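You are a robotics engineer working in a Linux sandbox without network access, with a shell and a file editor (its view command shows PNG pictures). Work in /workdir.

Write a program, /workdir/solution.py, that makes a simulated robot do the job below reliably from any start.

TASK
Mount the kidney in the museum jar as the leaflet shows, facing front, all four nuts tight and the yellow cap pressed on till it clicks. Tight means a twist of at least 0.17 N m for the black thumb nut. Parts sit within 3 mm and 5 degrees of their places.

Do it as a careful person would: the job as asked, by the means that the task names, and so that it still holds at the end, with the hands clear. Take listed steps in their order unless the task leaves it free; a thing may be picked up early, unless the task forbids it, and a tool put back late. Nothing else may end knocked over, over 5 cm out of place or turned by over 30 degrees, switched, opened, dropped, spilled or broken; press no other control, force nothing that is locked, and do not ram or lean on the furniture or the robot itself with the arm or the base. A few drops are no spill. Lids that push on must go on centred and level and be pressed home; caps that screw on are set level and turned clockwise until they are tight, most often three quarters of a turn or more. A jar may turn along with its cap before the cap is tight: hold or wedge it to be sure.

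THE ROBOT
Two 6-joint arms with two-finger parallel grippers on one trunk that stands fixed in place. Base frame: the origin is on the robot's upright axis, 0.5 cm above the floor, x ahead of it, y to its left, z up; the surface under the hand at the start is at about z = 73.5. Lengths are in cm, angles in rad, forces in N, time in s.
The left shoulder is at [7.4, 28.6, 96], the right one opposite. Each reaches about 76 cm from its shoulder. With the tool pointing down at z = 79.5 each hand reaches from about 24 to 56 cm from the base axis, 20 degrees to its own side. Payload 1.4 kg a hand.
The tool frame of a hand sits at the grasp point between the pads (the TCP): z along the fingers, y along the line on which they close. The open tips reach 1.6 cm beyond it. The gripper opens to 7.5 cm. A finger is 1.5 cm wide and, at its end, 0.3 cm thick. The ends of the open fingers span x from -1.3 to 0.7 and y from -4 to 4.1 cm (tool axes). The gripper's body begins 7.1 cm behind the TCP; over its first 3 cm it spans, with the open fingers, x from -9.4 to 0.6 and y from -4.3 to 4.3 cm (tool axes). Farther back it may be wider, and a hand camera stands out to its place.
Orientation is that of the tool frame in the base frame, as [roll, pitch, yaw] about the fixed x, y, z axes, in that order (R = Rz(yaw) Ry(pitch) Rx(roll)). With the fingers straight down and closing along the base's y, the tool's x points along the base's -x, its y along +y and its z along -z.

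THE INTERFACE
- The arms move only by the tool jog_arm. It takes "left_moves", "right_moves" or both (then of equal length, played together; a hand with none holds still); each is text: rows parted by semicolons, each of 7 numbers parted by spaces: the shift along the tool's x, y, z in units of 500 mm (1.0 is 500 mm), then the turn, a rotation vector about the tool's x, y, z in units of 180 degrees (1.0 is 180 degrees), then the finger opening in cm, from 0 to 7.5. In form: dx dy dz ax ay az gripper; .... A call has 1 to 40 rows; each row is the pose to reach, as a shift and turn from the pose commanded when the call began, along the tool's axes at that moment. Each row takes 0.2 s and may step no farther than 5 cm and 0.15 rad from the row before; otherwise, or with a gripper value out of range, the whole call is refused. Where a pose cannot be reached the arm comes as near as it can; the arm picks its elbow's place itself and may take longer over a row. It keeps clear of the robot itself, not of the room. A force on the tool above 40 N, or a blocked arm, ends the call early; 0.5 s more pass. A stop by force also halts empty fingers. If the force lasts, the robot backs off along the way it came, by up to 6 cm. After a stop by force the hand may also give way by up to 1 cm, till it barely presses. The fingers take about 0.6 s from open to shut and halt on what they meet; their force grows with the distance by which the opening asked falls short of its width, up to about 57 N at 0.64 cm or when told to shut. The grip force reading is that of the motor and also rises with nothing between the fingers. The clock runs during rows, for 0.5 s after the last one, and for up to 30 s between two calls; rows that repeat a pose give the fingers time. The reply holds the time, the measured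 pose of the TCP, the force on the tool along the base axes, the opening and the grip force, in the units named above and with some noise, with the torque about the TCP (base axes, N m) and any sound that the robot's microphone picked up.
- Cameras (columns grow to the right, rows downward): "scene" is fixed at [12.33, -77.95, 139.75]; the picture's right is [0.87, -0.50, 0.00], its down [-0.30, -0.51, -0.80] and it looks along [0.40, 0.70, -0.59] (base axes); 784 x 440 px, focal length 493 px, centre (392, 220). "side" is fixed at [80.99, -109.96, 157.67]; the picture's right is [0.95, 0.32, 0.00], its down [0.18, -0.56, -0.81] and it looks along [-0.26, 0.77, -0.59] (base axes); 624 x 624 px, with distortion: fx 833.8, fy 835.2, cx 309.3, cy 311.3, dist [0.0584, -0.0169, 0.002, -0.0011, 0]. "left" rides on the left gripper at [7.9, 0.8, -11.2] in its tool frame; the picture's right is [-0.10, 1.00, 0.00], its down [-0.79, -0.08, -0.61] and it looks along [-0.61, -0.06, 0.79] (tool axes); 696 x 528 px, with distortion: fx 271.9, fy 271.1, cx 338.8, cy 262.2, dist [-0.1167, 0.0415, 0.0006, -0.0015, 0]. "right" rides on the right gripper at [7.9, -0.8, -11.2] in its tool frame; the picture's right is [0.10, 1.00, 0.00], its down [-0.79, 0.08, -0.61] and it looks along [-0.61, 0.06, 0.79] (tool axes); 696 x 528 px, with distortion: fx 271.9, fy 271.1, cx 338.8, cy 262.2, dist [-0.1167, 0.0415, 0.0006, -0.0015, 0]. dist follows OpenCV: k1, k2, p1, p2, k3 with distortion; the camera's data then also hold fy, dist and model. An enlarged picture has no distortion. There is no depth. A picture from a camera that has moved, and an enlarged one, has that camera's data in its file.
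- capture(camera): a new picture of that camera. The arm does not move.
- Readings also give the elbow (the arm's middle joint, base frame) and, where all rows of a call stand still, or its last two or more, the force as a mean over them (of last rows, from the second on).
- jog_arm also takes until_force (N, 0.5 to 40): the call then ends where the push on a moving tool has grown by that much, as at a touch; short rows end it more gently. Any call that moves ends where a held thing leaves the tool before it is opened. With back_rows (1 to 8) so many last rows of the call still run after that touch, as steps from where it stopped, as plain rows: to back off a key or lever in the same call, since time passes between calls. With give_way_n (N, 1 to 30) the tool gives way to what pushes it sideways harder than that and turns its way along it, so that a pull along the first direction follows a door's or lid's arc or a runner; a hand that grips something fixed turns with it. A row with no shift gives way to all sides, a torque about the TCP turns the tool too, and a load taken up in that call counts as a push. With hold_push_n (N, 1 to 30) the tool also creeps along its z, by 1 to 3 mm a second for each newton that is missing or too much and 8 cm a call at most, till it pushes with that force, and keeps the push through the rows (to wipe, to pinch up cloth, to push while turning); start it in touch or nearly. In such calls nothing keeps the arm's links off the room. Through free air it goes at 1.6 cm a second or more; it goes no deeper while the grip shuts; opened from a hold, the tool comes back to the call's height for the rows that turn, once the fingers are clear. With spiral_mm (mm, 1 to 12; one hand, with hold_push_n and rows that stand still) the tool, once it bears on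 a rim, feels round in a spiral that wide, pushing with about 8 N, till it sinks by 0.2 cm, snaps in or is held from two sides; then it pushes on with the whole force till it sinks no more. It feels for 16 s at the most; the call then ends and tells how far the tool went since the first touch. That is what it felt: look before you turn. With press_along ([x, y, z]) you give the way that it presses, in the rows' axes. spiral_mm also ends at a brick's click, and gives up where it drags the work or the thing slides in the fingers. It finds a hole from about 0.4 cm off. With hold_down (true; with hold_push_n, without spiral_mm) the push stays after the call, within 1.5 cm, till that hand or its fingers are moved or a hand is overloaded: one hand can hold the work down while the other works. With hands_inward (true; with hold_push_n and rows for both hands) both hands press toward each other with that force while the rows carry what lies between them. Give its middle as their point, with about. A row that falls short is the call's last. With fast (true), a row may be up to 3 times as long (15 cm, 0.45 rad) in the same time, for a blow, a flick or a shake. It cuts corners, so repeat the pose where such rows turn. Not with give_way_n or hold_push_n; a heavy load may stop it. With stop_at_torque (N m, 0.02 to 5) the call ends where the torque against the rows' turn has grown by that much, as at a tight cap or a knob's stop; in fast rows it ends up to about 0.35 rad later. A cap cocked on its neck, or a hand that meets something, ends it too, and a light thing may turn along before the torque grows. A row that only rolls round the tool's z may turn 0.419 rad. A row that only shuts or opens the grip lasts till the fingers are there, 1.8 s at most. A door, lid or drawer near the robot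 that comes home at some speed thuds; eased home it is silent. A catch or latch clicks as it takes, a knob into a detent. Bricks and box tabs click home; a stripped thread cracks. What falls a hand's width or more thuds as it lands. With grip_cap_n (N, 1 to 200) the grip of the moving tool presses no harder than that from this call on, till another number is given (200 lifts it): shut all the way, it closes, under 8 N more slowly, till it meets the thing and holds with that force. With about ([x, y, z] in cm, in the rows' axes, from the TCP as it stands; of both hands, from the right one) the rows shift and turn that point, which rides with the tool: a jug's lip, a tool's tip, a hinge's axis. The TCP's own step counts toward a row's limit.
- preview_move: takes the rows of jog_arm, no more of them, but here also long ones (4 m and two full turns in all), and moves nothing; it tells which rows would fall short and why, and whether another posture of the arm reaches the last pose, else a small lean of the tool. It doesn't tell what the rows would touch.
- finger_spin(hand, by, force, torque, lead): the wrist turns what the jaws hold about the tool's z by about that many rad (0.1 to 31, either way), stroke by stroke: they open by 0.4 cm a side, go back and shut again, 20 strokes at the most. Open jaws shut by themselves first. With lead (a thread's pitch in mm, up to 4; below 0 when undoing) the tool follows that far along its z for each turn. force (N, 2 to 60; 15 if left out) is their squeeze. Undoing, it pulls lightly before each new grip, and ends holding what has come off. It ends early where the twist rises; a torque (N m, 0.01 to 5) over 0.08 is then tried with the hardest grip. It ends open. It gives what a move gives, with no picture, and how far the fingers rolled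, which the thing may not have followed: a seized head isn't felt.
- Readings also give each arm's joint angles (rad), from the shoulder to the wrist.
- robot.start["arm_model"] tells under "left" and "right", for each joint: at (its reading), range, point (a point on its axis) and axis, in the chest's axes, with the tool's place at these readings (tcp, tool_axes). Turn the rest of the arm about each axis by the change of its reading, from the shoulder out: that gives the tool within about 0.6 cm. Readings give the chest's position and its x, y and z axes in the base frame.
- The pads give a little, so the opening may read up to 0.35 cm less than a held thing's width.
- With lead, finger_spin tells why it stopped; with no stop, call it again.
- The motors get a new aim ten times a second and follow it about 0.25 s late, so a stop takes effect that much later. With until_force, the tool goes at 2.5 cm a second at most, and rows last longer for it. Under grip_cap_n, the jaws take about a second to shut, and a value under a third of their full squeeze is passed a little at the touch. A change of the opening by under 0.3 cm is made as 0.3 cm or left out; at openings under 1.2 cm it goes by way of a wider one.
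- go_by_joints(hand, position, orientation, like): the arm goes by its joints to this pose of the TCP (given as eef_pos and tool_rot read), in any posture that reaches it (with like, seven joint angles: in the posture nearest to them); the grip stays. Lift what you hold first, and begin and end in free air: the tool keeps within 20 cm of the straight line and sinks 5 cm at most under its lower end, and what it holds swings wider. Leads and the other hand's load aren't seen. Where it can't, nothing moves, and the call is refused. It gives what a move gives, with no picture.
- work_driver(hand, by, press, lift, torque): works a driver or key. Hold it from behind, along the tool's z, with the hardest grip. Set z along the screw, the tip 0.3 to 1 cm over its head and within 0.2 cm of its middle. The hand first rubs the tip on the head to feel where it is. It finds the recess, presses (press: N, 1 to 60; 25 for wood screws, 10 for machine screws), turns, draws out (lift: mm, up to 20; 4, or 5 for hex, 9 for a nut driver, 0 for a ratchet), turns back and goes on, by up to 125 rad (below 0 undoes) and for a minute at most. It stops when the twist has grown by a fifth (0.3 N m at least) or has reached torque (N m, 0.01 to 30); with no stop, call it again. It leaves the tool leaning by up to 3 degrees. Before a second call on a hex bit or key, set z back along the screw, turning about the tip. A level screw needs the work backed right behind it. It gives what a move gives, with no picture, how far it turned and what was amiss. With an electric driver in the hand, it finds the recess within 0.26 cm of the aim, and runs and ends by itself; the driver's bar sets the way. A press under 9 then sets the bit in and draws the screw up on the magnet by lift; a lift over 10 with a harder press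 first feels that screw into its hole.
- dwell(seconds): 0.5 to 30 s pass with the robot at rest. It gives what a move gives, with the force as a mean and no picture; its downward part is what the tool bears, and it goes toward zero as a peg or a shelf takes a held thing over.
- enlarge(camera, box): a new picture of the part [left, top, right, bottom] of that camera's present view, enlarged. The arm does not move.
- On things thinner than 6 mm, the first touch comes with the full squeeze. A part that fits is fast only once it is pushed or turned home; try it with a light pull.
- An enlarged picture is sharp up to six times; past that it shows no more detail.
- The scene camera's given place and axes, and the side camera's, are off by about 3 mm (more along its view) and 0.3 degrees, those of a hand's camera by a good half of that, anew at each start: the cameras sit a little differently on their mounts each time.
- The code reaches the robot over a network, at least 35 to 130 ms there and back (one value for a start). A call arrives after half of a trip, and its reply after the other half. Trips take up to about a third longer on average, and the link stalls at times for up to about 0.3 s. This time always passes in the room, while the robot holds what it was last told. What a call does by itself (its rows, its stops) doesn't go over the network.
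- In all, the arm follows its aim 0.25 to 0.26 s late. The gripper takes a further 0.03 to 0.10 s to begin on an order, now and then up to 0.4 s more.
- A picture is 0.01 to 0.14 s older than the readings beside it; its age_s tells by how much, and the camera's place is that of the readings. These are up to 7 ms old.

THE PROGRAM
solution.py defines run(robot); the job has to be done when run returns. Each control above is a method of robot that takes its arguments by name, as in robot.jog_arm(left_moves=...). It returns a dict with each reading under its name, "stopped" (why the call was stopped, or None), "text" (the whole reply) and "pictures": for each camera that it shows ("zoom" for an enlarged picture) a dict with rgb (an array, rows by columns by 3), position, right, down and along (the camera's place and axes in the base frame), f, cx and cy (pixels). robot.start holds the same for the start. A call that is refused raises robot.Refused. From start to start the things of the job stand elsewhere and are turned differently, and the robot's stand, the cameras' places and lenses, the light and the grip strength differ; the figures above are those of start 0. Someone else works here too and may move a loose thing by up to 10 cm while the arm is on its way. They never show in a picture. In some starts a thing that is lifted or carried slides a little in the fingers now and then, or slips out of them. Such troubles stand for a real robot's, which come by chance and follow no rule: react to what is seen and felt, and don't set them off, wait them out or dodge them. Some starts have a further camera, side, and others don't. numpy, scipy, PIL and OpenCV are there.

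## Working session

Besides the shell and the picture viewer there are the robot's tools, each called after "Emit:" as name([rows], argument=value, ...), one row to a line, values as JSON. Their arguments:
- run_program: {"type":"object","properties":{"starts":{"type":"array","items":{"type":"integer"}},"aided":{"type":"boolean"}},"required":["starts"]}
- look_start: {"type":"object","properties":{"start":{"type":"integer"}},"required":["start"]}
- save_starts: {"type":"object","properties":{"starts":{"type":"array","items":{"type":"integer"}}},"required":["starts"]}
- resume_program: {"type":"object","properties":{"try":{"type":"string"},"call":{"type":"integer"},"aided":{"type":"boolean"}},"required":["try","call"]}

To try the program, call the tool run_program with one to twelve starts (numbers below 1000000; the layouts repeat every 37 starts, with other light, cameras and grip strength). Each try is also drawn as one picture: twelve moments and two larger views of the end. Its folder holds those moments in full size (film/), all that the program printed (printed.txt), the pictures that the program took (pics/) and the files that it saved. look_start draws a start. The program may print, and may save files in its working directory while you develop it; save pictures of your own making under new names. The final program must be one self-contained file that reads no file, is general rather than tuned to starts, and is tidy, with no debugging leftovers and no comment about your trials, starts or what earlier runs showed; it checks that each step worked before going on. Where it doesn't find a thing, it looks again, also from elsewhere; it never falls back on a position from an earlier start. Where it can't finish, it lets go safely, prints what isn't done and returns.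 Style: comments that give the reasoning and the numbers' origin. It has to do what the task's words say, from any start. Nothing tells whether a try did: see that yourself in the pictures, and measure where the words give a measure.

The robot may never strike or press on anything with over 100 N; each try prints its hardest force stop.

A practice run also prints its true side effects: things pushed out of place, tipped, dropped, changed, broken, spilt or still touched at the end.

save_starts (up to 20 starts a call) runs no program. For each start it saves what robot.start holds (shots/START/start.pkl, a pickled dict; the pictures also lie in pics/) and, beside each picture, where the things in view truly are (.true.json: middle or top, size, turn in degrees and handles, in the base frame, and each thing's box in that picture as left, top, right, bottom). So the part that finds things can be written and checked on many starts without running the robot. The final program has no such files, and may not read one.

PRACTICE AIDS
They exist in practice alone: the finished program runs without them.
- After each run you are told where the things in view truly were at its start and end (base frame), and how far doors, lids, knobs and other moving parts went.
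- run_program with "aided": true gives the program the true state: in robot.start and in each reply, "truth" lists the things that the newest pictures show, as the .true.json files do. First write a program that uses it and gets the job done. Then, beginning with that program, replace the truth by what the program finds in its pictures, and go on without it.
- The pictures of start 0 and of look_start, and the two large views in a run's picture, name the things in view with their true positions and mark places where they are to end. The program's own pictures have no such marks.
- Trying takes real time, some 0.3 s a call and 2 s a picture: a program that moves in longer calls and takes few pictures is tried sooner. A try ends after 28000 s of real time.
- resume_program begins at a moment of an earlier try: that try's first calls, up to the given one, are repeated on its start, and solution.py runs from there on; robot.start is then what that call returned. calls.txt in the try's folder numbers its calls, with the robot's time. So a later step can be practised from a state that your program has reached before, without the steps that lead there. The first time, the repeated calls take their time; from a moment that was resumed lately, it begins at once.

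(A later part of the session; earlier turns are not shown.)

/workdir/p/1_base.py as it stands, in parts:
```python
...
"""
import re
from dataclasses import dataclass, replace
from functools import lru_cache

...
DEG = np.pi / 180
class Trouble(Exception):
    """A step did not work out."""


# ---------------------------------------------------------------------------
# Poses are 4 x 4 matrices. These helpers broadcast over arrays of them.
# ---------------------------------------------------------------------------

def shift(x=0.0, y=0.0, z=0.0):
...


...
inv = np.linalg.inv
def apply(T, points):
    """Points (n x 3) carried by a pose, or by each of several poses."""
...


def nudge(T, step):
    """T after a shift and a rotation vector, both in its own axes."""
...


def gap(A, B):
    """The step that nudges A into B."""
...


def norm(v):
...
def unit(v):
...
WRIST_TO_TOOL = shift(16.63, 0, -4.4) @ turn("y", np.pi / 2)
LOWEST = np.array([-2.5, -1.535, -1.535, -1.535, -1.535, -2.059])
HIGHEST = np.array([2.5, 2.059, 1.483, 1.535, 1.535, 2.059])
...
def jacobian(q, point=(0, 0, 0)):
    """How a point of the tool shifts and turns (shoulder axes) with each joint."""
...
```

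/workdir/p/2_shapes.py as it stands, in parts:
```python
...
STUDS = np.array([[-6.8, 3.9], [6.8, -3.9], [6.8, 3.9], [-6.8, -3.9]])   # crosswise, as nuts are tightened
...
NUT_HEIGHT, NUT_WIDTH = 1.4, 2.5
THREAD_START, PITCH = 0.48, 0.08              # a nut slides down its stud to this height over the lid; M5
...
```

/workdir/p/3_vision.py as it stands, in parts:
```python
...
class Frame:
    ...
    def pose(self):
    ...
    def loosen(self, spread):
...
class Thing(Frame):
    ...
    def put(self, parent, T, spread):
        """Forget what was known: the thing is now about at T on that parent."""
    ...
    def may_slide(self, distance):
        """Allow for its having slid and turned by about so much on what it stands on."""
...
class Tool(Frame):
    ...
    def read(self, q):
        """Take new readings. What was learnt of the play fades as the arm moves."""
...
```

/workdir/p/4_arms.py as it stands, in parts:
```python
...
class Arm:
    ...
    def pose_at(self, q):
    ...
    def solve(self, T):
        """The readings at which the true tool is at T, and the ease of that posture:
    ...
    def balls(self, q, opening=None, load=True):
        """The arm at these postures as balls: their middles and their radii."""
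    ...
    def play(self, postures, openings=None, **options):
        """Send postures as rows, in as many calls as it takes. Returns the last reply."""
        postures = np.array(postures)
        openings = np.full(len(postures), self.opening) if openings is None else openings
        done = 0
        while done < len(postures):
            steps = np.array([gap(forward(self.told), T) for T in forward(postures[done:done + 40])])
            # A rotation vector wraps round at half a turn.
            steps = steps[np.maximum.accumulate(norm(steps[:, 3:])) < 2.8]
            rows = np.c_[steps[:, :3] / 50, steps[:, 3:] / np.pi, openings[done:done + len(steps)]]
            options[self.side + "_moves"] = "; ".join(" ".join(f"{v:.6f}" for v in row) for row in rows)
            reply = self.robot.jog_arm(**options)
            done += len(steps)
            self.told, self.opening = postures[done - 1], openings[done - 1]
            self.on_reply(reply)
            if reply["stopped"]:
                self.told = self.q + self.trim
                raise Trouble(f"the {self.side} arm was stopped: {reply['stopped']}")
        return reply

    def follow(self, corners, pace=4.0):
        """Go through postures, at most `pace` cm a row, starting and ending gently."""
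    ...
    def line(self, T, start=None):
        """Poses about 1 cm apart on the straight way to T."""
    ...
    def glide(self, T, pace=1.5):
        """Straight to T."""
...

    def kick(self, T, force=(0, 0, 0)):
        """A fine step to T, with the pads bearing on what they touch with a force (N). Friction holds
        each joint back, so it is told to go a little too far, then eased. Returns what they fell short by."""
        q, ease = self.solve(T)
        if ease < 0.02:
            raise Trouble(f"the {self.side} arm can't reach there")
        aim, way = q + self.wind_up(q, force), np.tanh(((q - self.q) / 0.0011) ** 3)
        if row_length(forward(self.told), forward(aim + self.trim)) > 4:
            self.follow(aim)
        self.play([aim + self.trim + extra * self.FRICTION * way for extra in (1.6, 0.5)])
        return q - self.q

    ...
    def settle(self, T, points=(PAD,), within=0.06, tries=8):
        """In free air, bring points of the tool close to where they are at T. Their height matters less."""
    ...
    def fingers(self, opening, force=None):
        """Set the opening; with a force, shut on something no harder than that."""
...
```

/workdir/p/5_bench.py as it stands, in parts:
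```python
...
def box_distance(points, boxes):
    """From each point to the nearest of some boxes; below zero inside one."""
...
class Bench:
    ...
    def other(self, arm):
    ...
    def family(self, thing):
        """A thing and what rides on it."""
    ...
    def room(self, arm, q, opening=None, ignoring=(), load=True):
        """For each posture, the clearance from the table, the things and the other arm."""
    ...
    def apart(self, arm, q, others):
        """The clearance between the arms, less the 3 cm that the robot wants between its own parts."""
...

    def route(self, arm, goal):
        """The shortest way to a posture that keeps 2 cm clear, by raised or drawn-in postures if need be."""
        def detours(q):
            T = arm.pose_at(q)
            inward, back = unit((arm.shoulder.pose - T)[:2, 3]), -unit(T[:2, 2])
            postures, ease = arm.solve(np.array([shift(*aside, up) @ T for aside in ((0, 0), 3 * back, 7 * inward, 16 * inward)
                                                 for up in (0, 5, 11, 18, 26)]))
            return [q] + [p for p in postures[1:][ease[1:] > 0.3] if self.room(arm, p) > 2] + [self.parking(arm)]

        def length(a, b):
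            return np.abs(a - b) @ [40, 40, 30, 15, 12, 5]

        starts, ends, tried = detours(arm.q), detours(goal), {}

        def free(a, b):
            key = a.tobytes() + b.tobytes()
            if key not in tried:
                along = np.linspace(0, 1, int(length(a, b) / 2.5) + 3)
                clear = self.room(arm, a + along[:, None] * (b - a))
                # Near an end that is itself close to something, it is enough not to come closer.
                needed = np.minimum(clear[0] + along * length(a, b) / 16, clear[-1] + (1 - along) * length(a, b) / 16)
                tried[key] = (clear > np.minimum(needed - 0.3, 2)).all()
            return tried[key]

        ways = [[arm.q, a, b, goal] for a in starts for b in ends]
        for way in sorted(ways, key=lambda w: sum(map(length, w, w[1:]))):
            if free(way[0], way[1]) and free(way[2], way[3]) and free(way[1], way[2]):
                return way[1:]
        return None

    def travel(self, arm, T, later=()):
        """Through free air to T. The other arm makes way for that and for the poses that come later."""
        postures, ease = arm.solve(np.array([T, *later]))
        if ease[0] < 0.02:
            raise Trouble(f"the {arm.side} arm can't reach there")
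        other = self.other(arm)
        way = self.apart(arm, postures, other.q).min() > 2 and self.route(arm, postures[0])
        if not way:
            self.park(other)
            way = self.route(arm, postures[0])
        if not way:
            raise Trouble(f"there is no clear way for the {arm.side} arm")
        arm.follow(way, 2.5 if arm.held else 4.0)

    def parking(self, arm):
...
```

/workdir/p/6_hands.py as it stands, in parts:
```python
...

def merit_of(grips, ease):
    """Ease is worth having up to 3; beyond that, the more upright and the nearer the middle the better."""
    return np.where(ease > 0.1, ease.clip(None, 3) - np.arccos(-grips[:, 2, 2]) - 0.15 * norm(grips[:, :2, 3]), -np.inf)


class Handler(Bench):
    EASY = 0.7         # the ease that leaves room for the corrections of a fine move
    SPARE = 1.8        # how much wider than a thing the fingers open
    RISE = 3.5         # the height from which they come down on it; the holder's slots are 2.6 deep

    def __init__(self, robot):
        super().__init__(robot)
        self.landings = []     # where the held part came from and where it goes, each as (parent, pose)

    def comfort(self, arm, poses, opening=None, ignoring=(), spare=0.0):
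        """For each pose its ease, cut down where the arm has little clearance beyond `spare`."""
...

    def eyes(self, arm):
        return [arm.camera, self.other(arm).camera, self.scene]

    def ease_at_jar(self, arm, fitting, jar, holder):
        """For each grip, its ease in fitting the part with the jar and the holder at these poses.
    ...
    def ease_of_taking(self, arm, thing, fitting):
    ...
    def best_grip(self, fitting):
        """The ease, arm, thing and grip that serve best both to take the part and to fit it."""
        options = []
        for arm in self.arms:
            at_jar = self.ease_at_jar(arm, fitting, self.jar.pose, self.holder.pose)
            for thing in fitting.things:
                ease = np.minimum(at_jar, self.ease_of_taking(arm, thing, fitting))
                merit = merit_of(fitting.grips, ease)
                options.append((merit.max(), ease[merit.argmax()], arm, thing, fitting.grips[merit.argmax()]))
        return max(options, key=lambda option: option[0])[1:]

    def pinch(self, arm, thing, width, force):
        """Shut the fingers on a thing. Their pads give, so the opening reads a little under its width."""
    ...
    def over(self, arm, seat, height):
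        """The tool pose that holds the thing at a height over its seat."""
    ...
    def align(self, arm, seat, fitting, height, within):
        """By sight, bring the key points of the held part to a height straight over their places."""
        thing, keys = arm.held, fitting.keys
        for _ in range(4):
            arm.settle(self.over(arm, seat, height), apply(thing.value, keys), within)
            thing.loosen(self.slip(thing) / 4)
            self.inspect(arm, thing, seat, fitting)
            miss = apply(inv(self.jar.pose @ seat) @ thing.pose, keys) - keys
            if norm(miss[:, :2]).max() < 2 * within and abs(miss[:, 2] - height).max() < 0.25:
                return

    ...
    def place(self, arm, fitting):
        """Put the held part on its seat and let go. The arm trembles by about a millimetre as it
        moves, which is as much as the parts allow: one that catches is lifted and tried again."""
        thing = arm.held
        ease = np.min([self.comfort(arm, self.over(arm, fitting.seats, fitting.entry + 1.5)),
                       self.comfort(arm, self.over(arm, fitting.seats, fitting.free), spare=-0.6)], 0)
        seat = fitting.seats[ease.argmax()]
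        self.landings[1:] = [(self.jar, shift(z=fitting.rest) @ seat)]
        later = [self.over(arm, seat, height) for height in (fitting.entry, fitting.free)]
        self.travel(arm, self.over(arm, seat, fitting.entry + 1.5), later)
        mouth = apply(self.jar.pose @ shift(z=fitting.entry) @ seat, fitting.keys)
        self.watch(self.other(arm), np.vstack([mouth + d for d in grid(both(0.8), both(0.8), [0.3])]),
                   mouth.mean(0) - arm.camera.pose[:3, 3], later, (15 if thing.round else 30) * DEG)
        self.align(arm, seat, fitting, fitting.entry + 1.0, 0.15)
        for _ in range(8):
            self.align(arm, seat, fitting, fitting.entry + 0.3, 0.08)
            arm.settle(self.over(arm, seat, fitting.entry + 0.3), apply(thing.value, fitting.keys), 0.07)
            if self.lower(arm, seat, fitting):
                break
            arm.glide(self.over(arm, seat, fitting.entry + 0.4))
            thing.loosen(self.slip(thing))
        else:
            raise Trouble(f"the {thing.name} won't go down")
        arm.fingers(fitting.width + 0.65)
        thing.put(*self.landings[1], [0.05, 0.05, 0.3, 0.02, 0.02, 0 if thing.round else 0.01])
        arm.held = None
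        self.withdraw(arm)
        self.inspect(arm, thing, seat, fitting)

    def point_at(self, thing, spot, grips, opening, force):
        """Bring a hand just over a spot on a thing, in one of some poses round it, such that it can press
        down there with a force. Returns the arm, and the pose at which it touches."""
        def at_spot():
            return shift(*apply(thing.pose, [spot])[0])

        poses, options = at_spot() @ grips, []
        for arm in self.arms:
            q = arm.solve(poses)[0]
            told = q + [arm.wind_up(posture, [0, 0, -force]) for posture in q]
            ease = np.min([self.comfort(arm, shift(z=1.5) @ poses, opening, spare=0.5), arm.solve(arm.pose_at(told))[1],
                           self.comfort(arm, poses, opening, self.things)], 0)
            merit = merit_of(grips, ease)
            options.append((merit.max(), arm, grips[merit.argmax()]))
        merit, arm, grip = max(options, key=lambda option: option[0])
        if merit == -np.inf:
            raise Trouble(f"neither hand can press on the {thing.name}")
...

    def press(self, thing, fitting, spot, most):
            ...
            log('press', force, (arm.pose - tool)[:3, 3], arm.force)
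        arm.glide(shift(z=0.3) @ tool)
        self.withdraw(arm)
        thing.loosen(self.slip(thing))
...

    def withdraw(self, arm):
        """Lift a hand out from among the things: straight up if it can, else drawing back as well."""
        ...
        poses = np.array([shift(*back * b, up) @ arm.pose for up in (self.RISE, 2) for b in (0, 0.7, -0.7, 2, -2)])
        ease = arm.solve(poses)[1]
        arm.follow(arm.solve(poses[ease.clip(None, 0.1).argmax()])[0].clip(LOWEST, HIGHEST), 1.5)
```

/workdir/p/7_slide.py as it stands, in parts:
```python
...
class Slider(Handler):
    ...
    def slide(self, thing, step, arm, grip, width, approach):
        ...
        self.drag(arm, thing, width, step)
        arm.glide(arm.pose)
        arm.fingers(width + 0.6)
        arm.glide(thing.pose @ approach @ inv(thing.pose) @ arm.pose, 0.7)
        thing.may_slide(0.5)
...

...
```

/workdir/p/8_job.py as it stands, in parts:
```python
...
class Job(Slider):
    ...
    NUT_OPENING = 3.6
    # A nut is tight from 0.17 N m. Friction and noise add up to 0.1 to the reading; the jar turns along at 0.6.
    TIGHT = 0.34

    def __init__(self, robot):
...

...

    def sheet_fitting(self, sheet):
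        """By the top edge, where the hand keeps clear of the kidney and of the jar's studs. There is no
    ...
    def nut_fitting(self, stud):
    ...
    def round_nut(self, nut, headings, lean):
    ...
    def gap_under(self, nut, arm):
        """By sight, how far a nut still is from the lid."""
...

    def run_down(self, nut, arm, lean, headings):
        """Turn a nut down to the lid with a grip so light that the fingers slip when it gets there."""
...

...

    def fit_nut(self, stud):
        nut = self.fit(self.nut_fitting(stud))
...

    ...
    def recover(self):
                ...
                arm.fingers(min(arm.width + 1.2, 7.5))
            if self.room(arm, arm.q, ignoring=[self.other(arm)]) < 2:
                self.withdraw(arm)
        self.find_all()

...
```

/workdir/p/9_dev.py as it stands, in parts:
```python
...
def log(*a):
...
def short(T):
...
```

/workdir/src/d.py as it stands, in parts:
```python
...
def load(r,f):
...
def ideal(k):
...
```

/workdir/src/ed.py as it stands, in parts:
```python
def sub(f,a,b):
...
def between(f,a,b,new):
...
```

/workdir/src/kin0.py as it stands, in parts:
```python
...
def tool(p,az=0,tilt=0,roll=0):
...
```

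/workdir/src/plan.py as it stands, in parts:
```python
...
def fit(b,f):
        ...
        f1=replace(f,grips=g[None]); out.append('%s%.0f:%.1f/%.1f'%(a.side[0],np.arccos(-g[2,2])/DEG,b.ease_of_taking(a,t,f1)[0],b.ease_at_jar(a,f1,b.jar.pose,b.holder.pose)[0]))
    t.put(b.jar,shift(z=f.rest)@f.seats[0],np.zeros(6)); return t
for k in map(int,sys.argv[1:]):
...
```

```bash
cd /workdir && for r in 039_start15 039_start34; do grep -E "twist|STEP (8|9|10|11)|stroke" runs/$r/log.txt | awk '/twist/{printf "%s/%s ", $5, $6; next} /stroke/{print ""; print $0}'; done; sed -n 20,56p runs/039_start34/log.txt | sed 's/  */ /g' | cut -c1-170;  grep -B8 -A9 "don't see the nut" runs/039_start34/log.txt | sed 's/  */ /g' | cut -c1-170
```

```text
[438 483s] stroke left 56.0 [ 24. -72.]
0.15/2.37 0.13/2.37 0.18/2.37 0.14/2.3 0.14/2.21 0.27/2.21 0.22/2.23 0.34/2.21 0.37/2.23 
[657 924s] stroke right 44.0 [ 96. -48.]
0.0/2.3 0.05/2.28 0.01/2.23 0.03/2.23 0.01/2.21 0.06/2.21 0.1/2.21 0.06/2.21 0.2/2.21 0.21/2.21 0.23/2.21 0.34/2.21 0.25/2.21 0.25/2.21 0.33/2.23 0.33/2.23 0.39/2.23 0.55/2.3 
[812 1354s] stroke right 52.0 [ 72. -32.]
-0.01/2.37 0.04/2.37 0.05/2.37 0.07/2.37 0.08/2.37 0.14/2.37 0.18/2.37 0.23/2.37 0.2/2.37 0.09/2.35 -0.02/2.25 0.25/2.21 0.23/2.21 -0.07/2.23 0.27/2.21 0.42/2.23 0.44/2.23 
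[1012 1865s] stroke left 52.0 [ 32. -96.]
0.12/2.3 0.17/2.3 0.19/2.3 0.22/2.3 0.26/2.3 0.28/2.3 0.36/2.32 0.27/2.37 0.18/2.37 -0.06/2.28 0.23/2.21 0.34/2.23 0.33/2.23 0.47/2.28 0.27/2.35 0.17/2.37 0.0/2.25 0.26/2.23 0.52/2.3 0.32/2.37 0.25/2.37 0.15/2.35 -0.04/2.23 0.44/2.23 0.49/2.3 
[514 592s] stroke left 44.0 [ 48. -88.]

[640 892s] stroke left 44.0 [ 48. -88.]
0.09/2.21 0.15/2.21 0.35/2.21 0.31/2.21 0.41/2.21 0.39/2.24 
[724 1044s] stroke right 36.0 [112. -40.]
-0.03/2.31 0.02/2.24 0.12/2.24 0.2/2.24 0.39/2.24 0.26/2.24 0.42/2.24 0.45/2.24 
[897 1469s] stroke right 56.0 [ 96. -32.]
0.01/2.31 0.0/2.21 0.1/2.21 0.13/2.21 0.19/2.21 0.27/2.21 0.27/2.21 0.42/2.24 0.4/2.24 0.36/2.28 [40 49s] o008 0.2s l:0.90 r:0.92 s:0.89 nut (35.32 -2.63 0.00 | -0.0 0.0 -180.0) d0.26
[40 51s] guess 1.6s nut l(49 -9) r(49 -9) s(29 18) l(48 -15) l(35 -1) s(49 -15) r(35 23)
[44 54s] o009 0.2s l:0.88 r:0.91 s:0.77 nut (49.38 -9.59 -0.00 | 0.0 0.0 180.0) d0.26
[44 54s] ===== STEP 2 the blue plate in the rear groove clock 39.5
[44 54s] CHECKPOINT 02
[44 62s] plan holder -8.62576460886762 1.7554227891195686 (array([-2., 6., 64.]), 'left', '(5.54 -2.88 3.30 | 180.0 43.0 -41.0)')
[49 69s] o010 0.3s l:0.87/0.74/0.75 holder (60.14 31.53 -0.00 | 0.0 0.0 -121.8) d0.09; blue p (-0.00 3.60 0.78 | 0.0 -0.0 -0.1) d0.00; kidney (-0.01 -2.39 0.78 | 1.6 -0.0
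[52 71s] o011 0.3s l:0.86/0.72/0.89 holder (60.14 31.53 -0.00 | 0.0 0.0 -121.8) d0.00; blue p (-0.00 3.60 0.78 | 0.0 -0.0 -0.1) d0.00; kidney (-0.01 -2.38 0.78 | 1.6 -0.0
[55 73s] o012 0.2s l:0.86/0.69/0.87 holder (60.16 31.52 0.00 | 0.0 0.0 -121.7) d0.03; blue p (-0.00 3.60 0.78 | 0.0 0.0 -0.1) d0.00; kidney (-0.02 -2.38 0.78 | 1.6 -0.0 0
[59 76s] o013 0.6s l:0.82/0.63/0.84 holder (60.16 31.52 0.00 | 0.0 0.0 -121.7) d0.00; blue p (0.00 3.60 0.78 | 0.0 0.0 -0.1) d0.00; kidney (-0.02 -2.38 0.78 | 1.7 -0.0 0.
[61 78s] slide 0.6 0.4 of 10.1 (-0.22 -0.12 0.13 | 0.2 -0.1 3.1) 4.22 [ 0.22 0.18 -0.01]
[62 79s] slide 1.2 0.8 of 10.1 (-0.29 -0.24 0.06 | -0.0 -0.2 6.4) 4.22 [ 0.09 -0.06 -0.07]
[63 80s] slide 1.8 1.4 of 10.1 (-0.44 -0.53 0.05 | -0.1 -0.1 9.8) 4.22 [ 0.06 -0.08 -0.13]
[64 81s] slide 2.4 1.9 of 10.1 (-0.67 -0.66 0.07 | 0.1 -0.2 13.6) 4.22 [ 0.1 -0.01 -0.18]
[65 82s] slide 3.0 2.6 of 10.1 (-0.88 -1.04 0.10 | 0.1 -0.3 17.9) 4.22 [ 0.24 0.09 -0.05]
[66 83s] slide 3.6 3.1 of 10.1 (-1.11 -1.24 0.07 | 0.1 -0.2 21.2) 4.22 [ 0.14 0.05 -0.14]
[67 83s] slide 4.2 3.7 of 10.1 (-1.38 -1.43 0.08 | -0.1 -0.4 25.6) 4.22 [ 0.04 -0.08 -0.18]
[68 85s] slide 4.8 4.4 of 10.1 (-1.67 -1.83 0.13 | 0.1 -0.7 29.6) 4.22 [ 0.2 0.14 -0.12]
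[69 85s] slide 5.4 4.9 of 10.1 (-1.91 -2.10 0.04 | 0.0 -0.3 32.9) 4.22 [ 0.03 -0.01 -0.06]
[70 86s] slide 6.0 5.5 of 10.1 (-2.15 -2.35 0.00 | -0.0 -0.6 36.9) 4.22 [ 0.09 0. -0.09]
[71 87s] slide 6.6 6.1 of 10.1 (-2.42 -2.60 0.03 | 0.1 -0.5 40.9) 4.22 [ 0.08 0.04 -0.06]
[72 88s] slide 7.2 6.6 of 10.1 (-2.61 -2.74 -0.01 | 0.0 -0.6 44.8) 4.22 [ 0.13 0.01 -0.11]
[73 89s] slide 7.8 7.1 of 10.1 (-2.79 -2.93 0.07 | 0.1 -0.6 48.2) 4.22 [0.02 0.33 0.02]
[74 90s] slide 8.4 7.7 of 10.1 (-2.99 -3.28 0.00 | -0.0 -0.7 51.9) 4.22 [-0.04 0.08 -0.18]
[75 91s] slide 9.0 8.4 of 10.1 (-3.27 -3.62 0.02 | -0.1 -0.6 55.7) 4.22 [-0.01 0.04 -0.12]
[76 92s] slide 9.6 9.0 of 10.1 (-3.55 -3.95 -0.01 | -0.1 -0.6 59.6) 4.22 [-0.02 0.25 -0.1 ]
[77 93s] slide 10.2 9.8 of 10.1 (-3.87 -4.43 -0.02 | -0.2 -0.4 63.9) 4.22 [-0.08 -0.12 -0.35]
[78 94s] slide 10.5 10.0 of 10.1 (-3.97 -4.42 0.01 | 0.0 -0.5 65.7) 4.22 [ 0.05 0.2 -0.06]
[82 102s] o014 4.4s s:0.80/0.94/0.75 r:0.87/0.80/0.51 l:0.86/0.27/0.86 holder (58.55 37.11 0.00 | 0.0 0.0 -58.2) d0.13; blue p (0.00 3.60 0.78 | 0.1 0.0 -0.1) d0.00; kidn
[83 107s] slide 10.9 10.1 of 10.1 (-4.09 -4.57 0.05 | -0.2 -0.5 68.3) 4.22 [-0.19 0.34 0.01]
[85 109s] TROUBLE the left arm can't reach there
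[89 113s] TROUBLE there is no clear way for the left arm
[91 115s] TROUBLE there is no clear way for the left arm
[99 123s] o015 0.5s l:0.97 r:0.98 s:0.96 gasket (40.91 30.83 1.40 | 0.0 0.0 -108.9) d0.02
[103 131s] o016 5.6s l:0.89/0.89/0.26 r:0.88/0.73/0.53 s:0.83/0.95/0.10 holder (58.31 37.29 -0.00 | 0.0 0.0 -56.9) d0.25; blue p (0.00 3.60 0.78 | 0.0 0.0 -0.1) d0.00; ki
[107 136s] o017 0.5s l:0.80 r:0.81 s:0.81 jar (52.57 6.41 0.00 | -0.0 0.0 -94.0) d0.08
[111 139s] o018 0.4s l:0.85 r:0.96 s:0.87 lid (59.50 -26.67 -0.00 | 0.0 -0.0 -92.0) d0.08
[416 473s] lower -0.20 [-0. 0.14 -0.03 0.26 0.11 -0.09]
[422 479s] o053 1.1s r:0.80/0.90/0.89 l:0.86/0.94/0.90 s:0.81/0.92/0.83 jar (52.38 6.25 0.00 | 0.0 0.0 -94.0) d0.01; gasket (-0.02 -0.01 14.01 | -0.0 0.0 0.1) d0.00; lid 
[422 479s] inspect [-0.08 -0.02 0.01 -0.02 -0.02 0.11] doubt 0.014
[422 479s] ===== STEP 8 nut 1 on and tight clock 476.3
[422 479s] CHECKPOINT 08
[422 480s] grip left 3.1051486893407727 (0.51 0.00 1.86 | 180.0 28.0 0.0)
[429 490s] o054 0.3s l:0.00 nut (40.68 -10.71 -0.00 | 0.0 0.0 180.0) d0.00
[432 493s] o055 1.1s l:-0.00 s:0.03 nut (40.68 -10.71 -0.00 | 0.0 0.0 180.0) d0.00
[432 493s] TROUBLE I don't see the nut where it should be
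[439 500s] o056 0.5s l:0.92 r:0.87 s:0.86 holder (60.38 31.80 -0.00 | 0.0 0.0 -123.3) d0.01
[443 504s] o057 0.9s l:0.79/0.89/0.84 r:0.80/0.91/0.86 s:0.79/0.90/0.77 jar (52.40 6.25 0.00 | 0.0 -0.0 -94.0) d0.01; gasket (-0.02 -0.01 14.01 | -0.0 0.0 0.1) d0.00; lid
[446 506s] o058 0.2s l:0.98 s:0.98 cap (30.08 -28.90 0.00 | 0.0 0.0 -180.0) d0.02
[450 510s] o059 2.3s l:-0.01 r:0.01 s:0.04 nut (40.72 -10.70 -0.00 | 0.0 0.0 180.0) d0.00
[454 514s] o060 0.2s l:0.88 r:0.88 s:0.94 nut (48.52 -16.35 0.00 | 0.0 0.0 -180.0) d0.01
[458 516s] o061 0.2s l:0.90 r:0.89 s:0.85 nut (35.02 -2.75 0.00 | -0.0 0.0 -180.0) d0.01
[462 519s] o062 0.2s l:0.86 r:0.88 s:0.70 nut (49.09 -9.75 0.00 | 0.0 0.0 -180.0) d0.01
[466 523s] guess 1.7s nut s(34 -6) l(34 -6) r(34 -7) s(29 18) l(48 -15) l(48 -8) s(49 -15)
[470 527s] o063 0.3s l:0.89 r:0.86 s:0.86 nut (34.00 -6.79 -0.00 | 0.0 0.0 180.0) d0.37
```

```bash
cd /workdir && cat > src/e14.py <<'E'
exec(open('/workdir/src/d.py').read())
b=load('039.34','cp_11'); f=b.nut_fitting(STUDS[3]); e,arm,t,g=b.best_grip(f)
for h in 0,1,2,3.5,6,9,14,21,29:
    q,e=arm.solve(shift(z=h)@t.pose@g); print(h,e,b.room(arm,q,4.3,[t,b.right,b.table]))
    m,r=arm.balls(q,4.3)
    for th in b.family(b.jar):
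        d=box_distance(apply(inv(th.pose),m),th.shape.boxes)-r
        if d.min()<1.5: print('   ',th.name,d.min(),d.argmin(),len(r),r[d.argmin()])
for a in b.arms: print(a.side,b.ease_at_jar(a,f,b.jar.pose,b.holder.pose).max(),b.ease_of_taking(a,t,f).max())
E
python3 src/e14.py
```

```text
0 4.158427571034878 1.2537942708290188
    nut 1.2537942708290188 289 298 3.5
1 4.107511220889734 1.5348578459724522
2 4.035819387443972 1.6638698186484004
3.5 3.8895647558084434 0.8914968219867256
    jar 0.8914968219867256 261 298 0.0
    gasket 1.4130974468304263 272 298 1.8
6 3.543821657674229 0.49663833430231996
    jar 1.0230249045262632 261 298 0.0
    gasket 0.6845866122039743 261 298 0.0
    lid 0.49663833430231996 261 298 0.0
    nut 0.7386554142339842 261 298 0.0
9 2.9646275251424186 1.487467146344683
    nut 1.487467146344683 261 298 0.0
14 1.6212915150874707 4.121348120358123
21 -0.9733817613523712 5.999999999999999
29 -4.9214360368218095 5.999999999999999
left 11.761020066643155 8.410561112702823
right 10.679727325577446 12.292955686268098
```

```bash
cd /workdir && cat > /tmp/e.py <<'E'
exec(open('/workdir/src/ed.py').read())
sub('1_base.py','''    """A step did not work out."""
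''','''    """A step did not work out."""


class Slipped(Trouble):
    """The fingers lost their hold on something."""
''')
sub('1_base.py','LOWEST = np.array([-2.5, -1.535, -1.535, -1.535, -1.535, -2.059])','LOWEST = np.array([-2.5, -1.535, -1.3, -1.535, -1.535, -2.059])      # the elbow stays just short of straight')
sub('1_base.py','import re\n','import re\nfrom contextlib import suppress\n')
sub('4_arms.py','''                raise Trouble(f"the {self.side} arm was stopped: {reply['stopped']}")''','''                kind = Slipped if "left the tool" in reply["stopped"] else Trouble
                raise kind(f"the {self.side} arm {reply['stopped']}")''')
sub('4_arms.py','''    def kick(self''','''    def back_off(self, T):
        """Slowly toward T, as far as the joints allow."""
        self.follow(np.vstack([self.q, self.solve(self.line(T))[0]]).clip(LOWEST, HIGHEST), 1.0)

    def kick(self''')
sub('6_hands.py','''        ease = arm.solve(poses)[1]
        arm.follow(arm.solve(poses[ease.clip(None, 0.1).argmax()])[0].clip(LOWEST, HIGHEST), 1.5)''','''        arm.back_off(poses[arm.solve(poses)[1].clip(None, 0.1).argmax()])''')
sub('6_hands.py','''        arm.glide(shift(z=0.3) @ tool)
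        self.withdraw(arm)''','''        self.withdraw(arm)''')
sub('7_slide.py','''        arm.glide(arm.pose)
''','''        arm.back_off(arm.pose)
''')
sub('7_slide.py','arm.glide(thing.pose @ approach @ inv(thing.pose) @ arm.pose, 0.7)','arm.back_off(thing.pose @ approach @ inv(thing.pose) @ arm.pose)')
between('5_bench.py','    def route','    def travel','''    def route(self, arm, goal):
        """The shortest way to a posture that keeps 2 cm clear: straight, else by raised or
        drawn-in postures, else by postures scattered round those."""
        def detours(q, scatter):
            T = arm.pose_at(q)
            inward, back = unit((arm.shoulder.pose - T)[:2, 3]), -unit(T[:2, 2])
            poses = [nudge(shift(*aside, up) @ T, scatter * self.belief.random.normal(size=6) * np.repeat([1, 0.08], 3))
                     for aside in ((0, 0), 3 * back, 7 * inward, 16 * inward) for up in (0, 5, 11, 18, 26)]
            postures, ease = arm.solve(np.array(poses[1:]))
            return [q] + [p for p in postures[ease > 0.3] if self.room(arm, p) > 2] + [self.parking(arm)]

        def length(a, b):
            return np.abs(a - b) @ [40, 40, 30, 15, 12, 5]      # about the lever of each joint

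        def free(a, b):
            key = a.tobytes() + b.tobytes()
            if key not in tried:
                along = np.linspace(0, 1, int(length(a, b) / 2.5) + 3)
                clear = self.room(arm, a + along[:, None] * (b - a))
                # Near an end that is itself close to something, it is enough not to come closer.
                needed = np.minimum(clear[0] + along * length(a, b) / 16, clear[-1] + (1 - along) * length(a, b) / 16)
                tried[key] = (clear > np.minimum(needed - 0.3, 2)).all()
            return tried[key]

        tried, starts, ends = {}, [], []
        for scatter in 0, 2, 4, 6:
            starts, ends = starts + detours(arm.q, scatter), ends + detours(goal, scatter)
            ways = [[arm.q, a, b, goal] for a in starts for b in ends]
            for way in sorted(ways, key=lambda w: sum(map(length, w, w[1:]))):
                if free(way[0], way[1]) and free(way[2], way[3]) and free(way[1], way[2]):
                    return way[1:]
        return None

''')
sub('6_hands.py','''                merit = merit_of(fitting.grips, ease)
''','''                merit = self.merit(arm, thing.pose, fitting.grips, ease)
''')
between('6_hands.py','def merit_of','class Handler','')
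sub('6_hands.py','''    def eyes(self''','''    def merit(self, arm, T, grips, ease):
        """Of grips on something at T. Ease is worth having up to 3, and room to come down from above up to
        4 cm; beyond that, the more upright and the nearer the middle the better."""
        merit, fair = np.full(len(grips), -np.inf), ease > max(ease.clip(None, 3).max() - 2, 0.1)
        if fair.any():
            above = arm.solve(shift(z=[[self.RISE], [8]]) @ T @ grips[fair])[0]
            room = self.room(arm, above, 4.0, [self.table, self.other(arm)], load=False).min(0)
            merit[fair] = (ease[fair].clip(None, 3) + 0.4 * room.clip(None, 4)
                           - np.arccos(-grips[fair, 2, 2]) - 0.15 * norm(grips[fair, :2, 3]))
        return merit

    def eyes(self''')
sub('6_hands.py','merit = merit_of(grips, ease)','merit = self.merit(arm, at_spot(), grips, ease)')
between('8_job.py','    def run_down','    def fit_nut','''    def swing_back(self, arm, postures):
        """Open the fingers and go back to the first of a stroke's postures."""
        arm.fingers(self.NUT_OPENING)
        arm.follow(postures[norm(postures - arm.q).argmin()::-1], 7)

    def run_down(self, nut, arm, lean, headings):
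        """Turn a nut down to the lid with a grip so light that the fingers slip when it gets there."""
        force, idle = 14, 0
        per_stroke = PITCH * np.ptp(headings) / (2 * np.pi)
        left = self.gap_under(nut, arm)
        while left > 0.015:
            count = int(np.clip(left / per_stroke, 1, 6))
            nut.value = shift(z=-min(left, count * per_stroke) / 2) @ nut.value
            nut.loosen([0.01, 0.01, count * per_stroke / 2, 0.01, 0.01, 0])
            for _ in range(count):
                poses = self.round_nut(nut, headings, lean)
                postures = arm.solve(poses)[0]
                arm.settle(poses[0], within=0.15, tries=3)
                self.pinch(arm, nut, NUT_WIDTH, force)
                with suppress(Slipped):
                    arm.follow(postures, 7)
                self.swing_back(arm, postures)
            before, left = left, self.gap_under(nut, arm)
            if before - left < 0.4 * count * per_stroke:
                if left < 0.04:
                    return
                force, idle = force + 8, idle + 1
                if idle == 4:
                    raise Trouble("the nut doesn't go down its thread")

    def twist(self, arm, postures):
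        """Turn a gripped nut in small steps, and return the most twist that lasted for three of them. It
        shows in the torque reading and, at 9 N m a rad, in how far the soft wrist stays behind its command."""
        twists, most = [0, 0], 0
        with suppress(Slipped):
            for posture in postures[1:]:
                arm.play([posture + arm.trim] * 4)
                twists.append(min(arm.torque[2], 9 * (jacobian(arm.q) @ (arm.q - posture))[5]))
                log('twist %.2f' % twists[-1], arm.torque[2], arm.width)
                most = max(most, np.mean(twists[-3:]))
                if most > self.AMPLY_TIGHT:
                    break
        return most

    def tighten(self, nut, arm, lean, headings):
        """With the hardest grip, turn on till the nut is tight, by a full turn at most."""
        for _ in range(int(2 * np.pi / np.ptp(headings)) + 1):
            poses, before = self.round_nut(nut, headings, lean), self.jar.pose
            postures = arm.solve(poses)[0]
            arm.settle(poses[0], within=0.12)
            self.pinch(arm, nut, NUT_WIDTH, 200)
            twist = self.twist(arm, postures)
            self.swing_back(arm, postures)
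            self.jar.may_slide(0.15)
            nut.loosen([0, 0, 0.02, 0, 0, 0])
            left = self.gap_under(nut, arm)
            if twist > self.TIGHT:
                if left > 0.06:
                    raise Trouble("the nut jams above the lid")
                return
            if abs(gap(before, self.jar.pose)[5]) > 5 * DEG:
                raise Trouble("the jar turns along with the nut")
        raise Trouble("the nut doesn't get tight")

''')
sub('8_job.py','''    # A nut is tight from 0.17 N m. Friction and noise add up to 0.1 to the reading; the jar turns along at 0.6.
    TIGHT = 0.34
''','''    # A nut is tight from 0.17 N m. Friction and noise add up to 0.08 to the reading; the jar turns along at 0.6.
    TIGHT, AMPLY_TIGHT = 0.27, 0.33
''')
sub('8_job.py','''            if self.room(arm, arm.q, ignoring=[self.other(arm)]) < 2:
                self.withdraw(arm)
''','''            for _ in range(4):
                if self.room(arm, arm.q, ignoring=[self.other(arm)]) < 1.5:
                    self.withdraw(arm)
''')
E
python3 /tmp/e.py; cat > /tmp/e2.py <<'E'
s=open('/workdir/src/plan.py').read()
s=s.replace("""    t.put(b.jar,shift(z=f.rest)""","""        q=a.solve(shift(z=3.5)@t.pose@g)[0]
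        if not b.route(a,q): out.append('NOWAY1')
        a.tool.readings=q; t.put(a.tool,inv(g),np.zeros(6)); a.held=t
        ease=np.min([b.comfort(a,b.over(a,f.seats,f.entry+1.5)),b.comfort(a,b.over(a,f.seats,f.free),spare=-.6)],0); seat=f.seats[ease.argmax()]
        if not b.route(a,a.solve(b.over(a,seat,f.entry+1.5))[0]): out.append('NOWAY2')
        r=b.room(a,a.solve(b.over(a,seat,f.free))[0],f.width+.65,[b.other(a)],load=False)
        if r<.1 and t is not b.gasket: out.append('ROOM%.2f:'%r)
        a.tool.readings=b.parking(a); a.held=None
    t.put(b.jar,shift(z=f.rest)""")
open('/workdir/src/plan.py','w').write(s)
E
python3 /tmp/e2.py; time ./pl
```

```text
 0 H hl-3.2:52 l81:3.4/2.3 l69:3.6/2.9 (0.0  57) hl-2.8:52 (0.1   0) J  r38:1.7/6.8 r24:9.3/3.1 | r36L128 r20R216 r36R152 r44L152 r24:5.9/4.4 17s
 1 H l69:4.9/3.3 l66:5.8/3.5   J  r38:1.7/1.7 r40:4.5/3.3 | r40L112 r20R168 r32R120 r24R144 r28:8.1/3.4 8s
 2 H hl-4.2:55 l75:2.4/2.9 l69:3.8/2.9 (0.4  11) (0.4  11) J  r35:1.7/1.9 r36:3.5/3.1 | l36L128 r20R152 r36R128 l28L152 r36:8.4/3.9 15s
 3 H hl-4.2:52 l75:3.2/4.6 l48:3.6/3.1 (2.3  28) hl-2.8:43 (0.6  -1) J  l15:1.8/2.0 r36:5.6/3.0 | l24L152 r24R152 r36R128 l20L200 r36:6.2/3.4 16s
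 4 H hl-4.2:49 l75:3.0/4.9 l45:4.2/3.5 (0.2  28) hl-2.8:37 (0.3  -0) J  l15:1.8/2.6 r44:9.6/3.4 | l20L160 l28L144 l36L112 l28L216 l32:3.1/7.6 18s
 5 H l54:7.5/2.9 l54:8.2/3.9   J  l33:1.7/2.5 FAIL | l40L136 r36R120 r48R72 r40L152 r44:6.6/3.4 7s
 6 H hl-4.2:49 l75:1.5/1.2 l75:4.5/2.8 (1.7  28) hl-2.8:40 (0.2  -1) J  l30:1.7/1.7 r52:5.0/3.6 | l36L128 l32L128 l44R96 l20L160 l40:3.2/7.6 16s
 7 H hl-4.2:49 l69:3.4/4.2 l57:6.9/3.0 (0.3  16) (0.3  16) J  l20:1.8/2.2 r32:6.1/3.2 | l28L144 r20R176 r28R136 l28L192 r32:8.6/4.4 19s
 8 H hl+4.2:52 hl-3.2:49 l84:2.9/2.5 l81:4.9/3.0 (3.9  64) hl-2.8:49 hl+2.8:46 (0.5   2) J  l55:1.3/1.9 r48:3.6/4.4 | l48L96 r28R136 r44R104 r40L128 r40:7.3/3.3 18s
 9 H hl-4.2:55 l84:1.9/1.4 l81:2.7/2.0 (3.2  48) hl-2.8:40 (0.4   2) J  l52:1.7/1.5 r56:0.7/0.3 | l44L104 r36R128 r48R80 l32L136 r48:5.6/3.3 17s
10 H l87:0.7/0.8 l69:2.8/4.1   J  l28:1.7/2.1 r36:12.7/3.4 | l32L128 r20R160 r32R128 r40L168 r36:3.3/4.6 10s
11 H l66:1.0/1.1 l66:3.8/3.2   J  r15:1.8/3.0 r20:10.2/3.2 | r32R128 r20R216 r20R160 r20L152 r20:10.8/4.2 8s
12 H jl-3.0:49 l87:0.8/2.1 l69:3.7/2.9   J(0.6   8) (0.6   8) r30:1.7/5.0 r24:10.8/3.0 | r36L112 r20R208 r24R152 r24L152 r24:5.0/3.8 10s
13 H l60:4.2/3.5 l57:6.8/3.8   J  l25:1.8/1.9 r32:4.6/3.3 | l28L144 r20R168 r32R128 r48L176 r32:8.5/3.8 8s
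14 H jl-3.0:52 hl-4.2:49 l81:3.5/3.5 l69:5.3/3.3 (1.7  40) hl-2.8:43 (0.3   3) J(0.3  21) (0.3  21) l43:1.7/2.4 r40:6.2/3.2 | l40L112 r28R144 r44R112 l36L144 r40:6.8/3.9 16s
15 H jl-3.0:58 hl-4.2:49 l81:3.3/3.2 l75:6.0/3.3 (0.1  20) hl-2.8:46 (0.5   1) J(0.3  18) (0.3  18) l50:1.4/1.5 r40:12.9/3.2 | l48L96 r28R136 r44R104 r40L128 r40:9.8/3.6 15s
16 H hl-4.2:55 l69:2.9/2.9 l66:5.2/3.6 (0.6  13) (0.6  13) J  l25:1.8/2.1 r32:9.8/3.0 | l32L128 r20R160 r32R136 l32L184 l28:5.9/3.0 16s
17 H hl-4.2:52 l72:3.1/4.8 l57:6.3/3.6 (1.8  38) hl-2.8:40 (0.4   1) J  l23:1.8/2.0 r40:3.9/4.3 | l28L144 r20R160 r36R120 r36L184 r36:7.3/4.6 17s
18 H jl-3.0:52 l81:2.4/2.5 l72:4.9/3.1   J(0.5  12) (0.5  12) r20:1.8/2.2 r28:10.5/3.3 | r40L112 r20R192 r28R144 r40R144 r28:3.9/4.4 8s
19 H hl-3.2:49 l75:2.8/2.8 l66:4.2/3.4 (0.0  49) hl-2.8:40 (0.1   0) J  l18:1.8/2.0 r36:10.0/3.2 | l28L144 r20R152 r32R136 l32L192 l28:3.3/5.4 19s
20 H hl-4.2:55 l81:2.2/1.6 l69:4.6/2.8 (0.4  35) hl-2.8:43 (0.4   0) J  l33:1.7/1.8 r36:5.0/3.4 | l36L128 r20R168 r32R128 l44L152 r36:8.1/4.7 17s
21 H hl-4.2:55 l75:2.5/3.1 l69:3.4/3.4 (0.6  27) hl-2.8:31 (0.2  -0) J  r35:1.7/1.8 r36:7.5/3.5 | l40L120 r20R160 r36R120 r32L144 r32:9.8/3.1 16s
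22 H hl-4.2:55 l81:2.5/2.2 l78:3.4/2.8 (2.1  12) (2.1  12) J  r35:1.7/1.8 r40:6.9/3.0 | l44L104 r20R160 r36R120 l28L136 r36:9.0/4.1 16s
23 H hl-4.2:52 l84:2.7/2.5 l78:3.8/2.9 (0.4   8) (0.4   8) J  r25:1.8/3.9 r56:0.5/6.3 | r36R104 r20R208 r24R144 r40R144 r24:6.7/3.8 16s
24 H jl-3.0:61 hl-4.2:52 l81:1.9/3.6 l75:3.1/3.9 (6.3  36) hl-2.8:43 (0.3  -0) J(0.2  11) (0.2  11) l50:1.0/0.9 r40:3.1/4.4 | r48L88 r28R144 r44R104 r36R128 r40:5.2/4.7 18s
25 H hl-4.2:49 l69:2.9/3.9 l42:5.9/3.1 (0.1   8) (0.1   8) J  l15:1.8/3.4 r52:4.7/3.9 | l20L168 l20L176 l28L136 l40L208 r44:8.8/3.0 16s
26 H hl-4.2:55 l57:3.3/3.3 l57:4.4/3.2 (0.2  29) hl-2.8:22 (0.5   2) J  l15:1.8/3.3 l48:3.7/2.7 | l20L168 l20L192 l28L136 l44L216 l24:3.0/6.7 17s
27 H jl-3.0:52 hl-4.2:52 l81:3.0/2.8 l75:5.3/3.1 (0.4  26) hl-2.8:43 (0.6   0) J(0.4  16) (0.4  16) l45:1.7/2.3 r52:1.7/1.2 | l40L112 r40R112 l52R56 l36L136 l44:3.6/4.4 17s
28 H hl-3.2:49 l84:2.3/0.8 l75:3.7/2.2 (2.0  45) hl-2.8:46 (0.3   0) J  r52:1.7/7.9 r32:11.5/3.0 | l40L120 r20R168 r32R128 l24L152 r32:5.2/3.2 17s
29 H r72:2.3/4.5 NOWAY2 r72:3.0/4.8   J  l33:1.7/2.2 r24:10.4/3.0 | l32L128 r20R200 r24R152 l20L160 r24:4.3/3.3 12s
30 H jl-3.0:52 r81:1.9/1.2 hl-4.2:55 l72:3.2/3.2 (0.3  18) (0.3  18) J(0.3   7) (0.3   7) r28:1.7/3.1 r28:5.4/3.2 | r40L112 r20R184 r28R136 r28R144 r28:4.9/4.2 13s
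31 H jl-3.0:58 hl-4.2:49 l81:2.8/3.8 l66:5.3/3.2 (0.5  25) hl-2.8:40 (0.6   1) J(0.1  20) (0.1  20) r45:1.7/2.3 r32:3.3/3.6 | r44L104 r20R160 r36R120 r40R144 r32:7.2/4.2 17s
32 H hl-4.2:40 l57:3.2/3.0 l54:6.1/3.5 (1.8  50) hl-2.8:34 (0.4   1) J  l20:1.8/2.3 r36:9.1/3.3 | l28L144 r20R160 r36R128 l20L200 r36:7.4/4.6 16s
33 H r72:5.1/3.4 r72:9.4/3.5   J  r18:1.8/3.8 r20:8.8/4.6 | r28R136 r20R216 r20R176 r20R184 r20:9.6/5.3 10s
34 H hl+4.2:43 l75:2.8/2.8 l69:3.6/2.8 (6.8  64) hl-2.8:40 (0.2  -1) J  l20:1.8/2.1 r40:11.3/3.2 | l28L136 r24L152 r36R120 l20L192 r40:3.6/3.7 16s
35 H hl-4.2:49 l75:3.1/1.4 l75:6.1/2.9 (0.4  21) hl-2.8:43 (0.4   2) J  l33:1.7/1.8 r52:5.3/2.6 | l36L120 l32L128 l44R80 l32L160 r52:1.3/2.7 15s
36 H hl-3.2:49 l75:1.5/1.2 l75:4.5/2.7 (2.1  48) hl-2.8:43 (0.2   1) J  l35:1.7/1.9 r40:11.6/3.1 | l36L120 r24R144 r40R120 l20L160 r40:7.0/3.5 16s
real	4m44.127s
user	8m15.765s
sys	0m39.522s
```

```bash
cd /workdir && cat > src/e14.py <<'E'
exec(open('/workdir/src/d.py').read())
b=ideal(29); b.plate.put(b.jar,b.sheet_fitting(b.plate).seats[0],np.zeros(6)); f=b.sheet_fitting(b.mount); e,arm,t,g=b.best_grip(f)
print(short(b.holder.pose),short(b.jar.pose),short(g))
P=t.pose; t.put(arm.tool,inv(g),np.zeros(6)); arm.held=t
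for h in 0,1,2,3.5,6,9,14,21,29:
    q,e=arm.solve(shift(z=h)@P@g); print(h,e,b.room(arm,q,.4,[b.left,b.table]),b.apart(arm,q,b.left.q))
    m,r=arm.balls(q,.4)
    for th in b.family(b.jar):
        d=box_distance(apply(inv(th.pose),m),th.shape.boxes)-r
        if d.min()<1.5: print('   ',th.name,d.min(),d.argmin(),len(r),r[d.argmin()])
E
python3 src/e14.py
```

```text
(57.29 15.92 73.70 | 0.0 0.0 -126.0) (50.00 -3.90 73.70 | 0.0 0.0 -95.0) (-3.33 -0.00 11.01 | 180.0 72.0 -0.0)
0 3.2294266517322328 -0.005769689301515113 24.413492337420667
1 3.1955976114136675 0.08007611977046247 24.153855555441858
2 3.141295439109058 0.08007593165802485 23.9278728888611
3.5 3.0216333977434005 0.9036430222928442 23.653784499831733
6 2.721324165692174 2.36057633776897 23.16136440373291
9 2.1978833730760954 3.078797841538485 22.47978742663879
14 0.9482347106519313 5.512602429122889 21.59365034768228
21 -1.538815725959978 5.999999999999999 20.91927015642074
29 -5.336024191591989 5.999999999999999 20.64203175787169
```

```bash
cd /workdir && cat >> src/e14.py <<'E'
q=arm.solve(shift(z=3.5)@P@g)[0]; arm.tool.readings=q; seat=f.seats[0]
goal,e=arm.solve(b.over(arm,seat,f.entry+1.5)); print(goal,e,q,b.room(arm,goal),b.room(arm,q))
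for w in 7.5,.4:
    arm.width=w; t0=time.time(); print(b.route(arm,goal),time.time()-t0)
E
python3 src/e14.py | tail -3
```

```text
[ 0.33  0.52 -0.11  0.24  1.05 -0.61] 4.806459693920089 [ 0.74  1.13 -0.64 -0.19  0.19 -0.09] 1.4999803998201173 0.9036430222928442
[array([ 0.74,  0.65, -0.5 ,  0.14,  0.19, -0.09]), array([ 0.33,  0.5 , -0.28,  0.43,  1.05, -0.61]), array([ 0.33,  0.52, -0.11,  0.24,  1.05, -0.61])] 0.20281386375427246
[array([ 0.74,  0.65, -0.5 ,  0.14,  0.19, -0.09]), array([ 0.33,  0.5 , -0.28,  0.43,  1.05, -0.61]), array([ 0.33,  0.52, -0.11,  0.24,  1.05, -0.61])] 0.2063300609588623
```

```bash
cd /workdir && sed -i 's/b.plate.put(b.jar,b.sheet_fitting(b.plate).seats\[0\],np.zeros(6)); f=b.sheet_fitting(b.mount)/f=b.sheet_fitting(b.plate)/; s/for th in b.family(b.jar)/for th in b.family(b.jar)+b.family(b.holder)/' src/e14.py; python3 src/e14.py
```

```text
(57.29 15.92 73.70 | 0.0 0.0 -126.0) (50.00 -3.90 73.70 | 0.0 0.0 -95.0) (-2.33 -0.00 11.01 | 180.0 72.0 -0.0)
0 2.5059083802324835 -2.056540158323905e-05 30.77040276477019
    jar 0.7407496341146933 286 358 2.0
    holder -2.056540158323905e-05 296 358 0.0
1 2.47116834388612 0.0999912329616579 30.561726135452375
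    jar 0.7407499993411379 286 358 2.0
    holder 0.0999912329616579 287 358 0.0
2 2.4162840106188384 0.09999157081279875 30.381043027251103
    jar 0.2974829057718247 285 358 1.0
    holder 0.09999157081279875 287 358 0.0
3.5 2.296366296194691 0.121652290818417 30.156088310056177
    jar 0.121652290818417 286 358 2.0
    holder 0.9055202323997475 287 358 0.0
6 1.9972807672525974 -1.6592484721189678 29.509494496500132
    jar -1.6592484721189678 286 358 2.0
9 1.4780770347424976 -0.18882746419775742 28.96934899347057
    jar -0.18882746419775742 286 358 2.0
14 0.24494010297759417 3.201406405899215 27.90872546486283
21 -2.2312578861647907 5.999999999999999 27.076821431454782
29 -5.993189544513676 5.999999999999999 26.44146935868203
[ 0.3   0.57 -0.19  0.32  1.08 -0.65] 4.54831879670357 [ 0.63  1.17 -0.73 -0.13  0.3  -0.1 ] 1.499980326156205 0.121652290818417
None 1.084669589996338
[array([ 0.62,  1.19, -0.74, -0.73,  0.3 ,  0.07]), array([ 0.42,  0.56, -0.63,  0.1 ,  1.19,  0.32]), array([ 0.3 ,  0.57, -0.19,  0.32,  1.08, -0.65])] 0.9437155723571777
```

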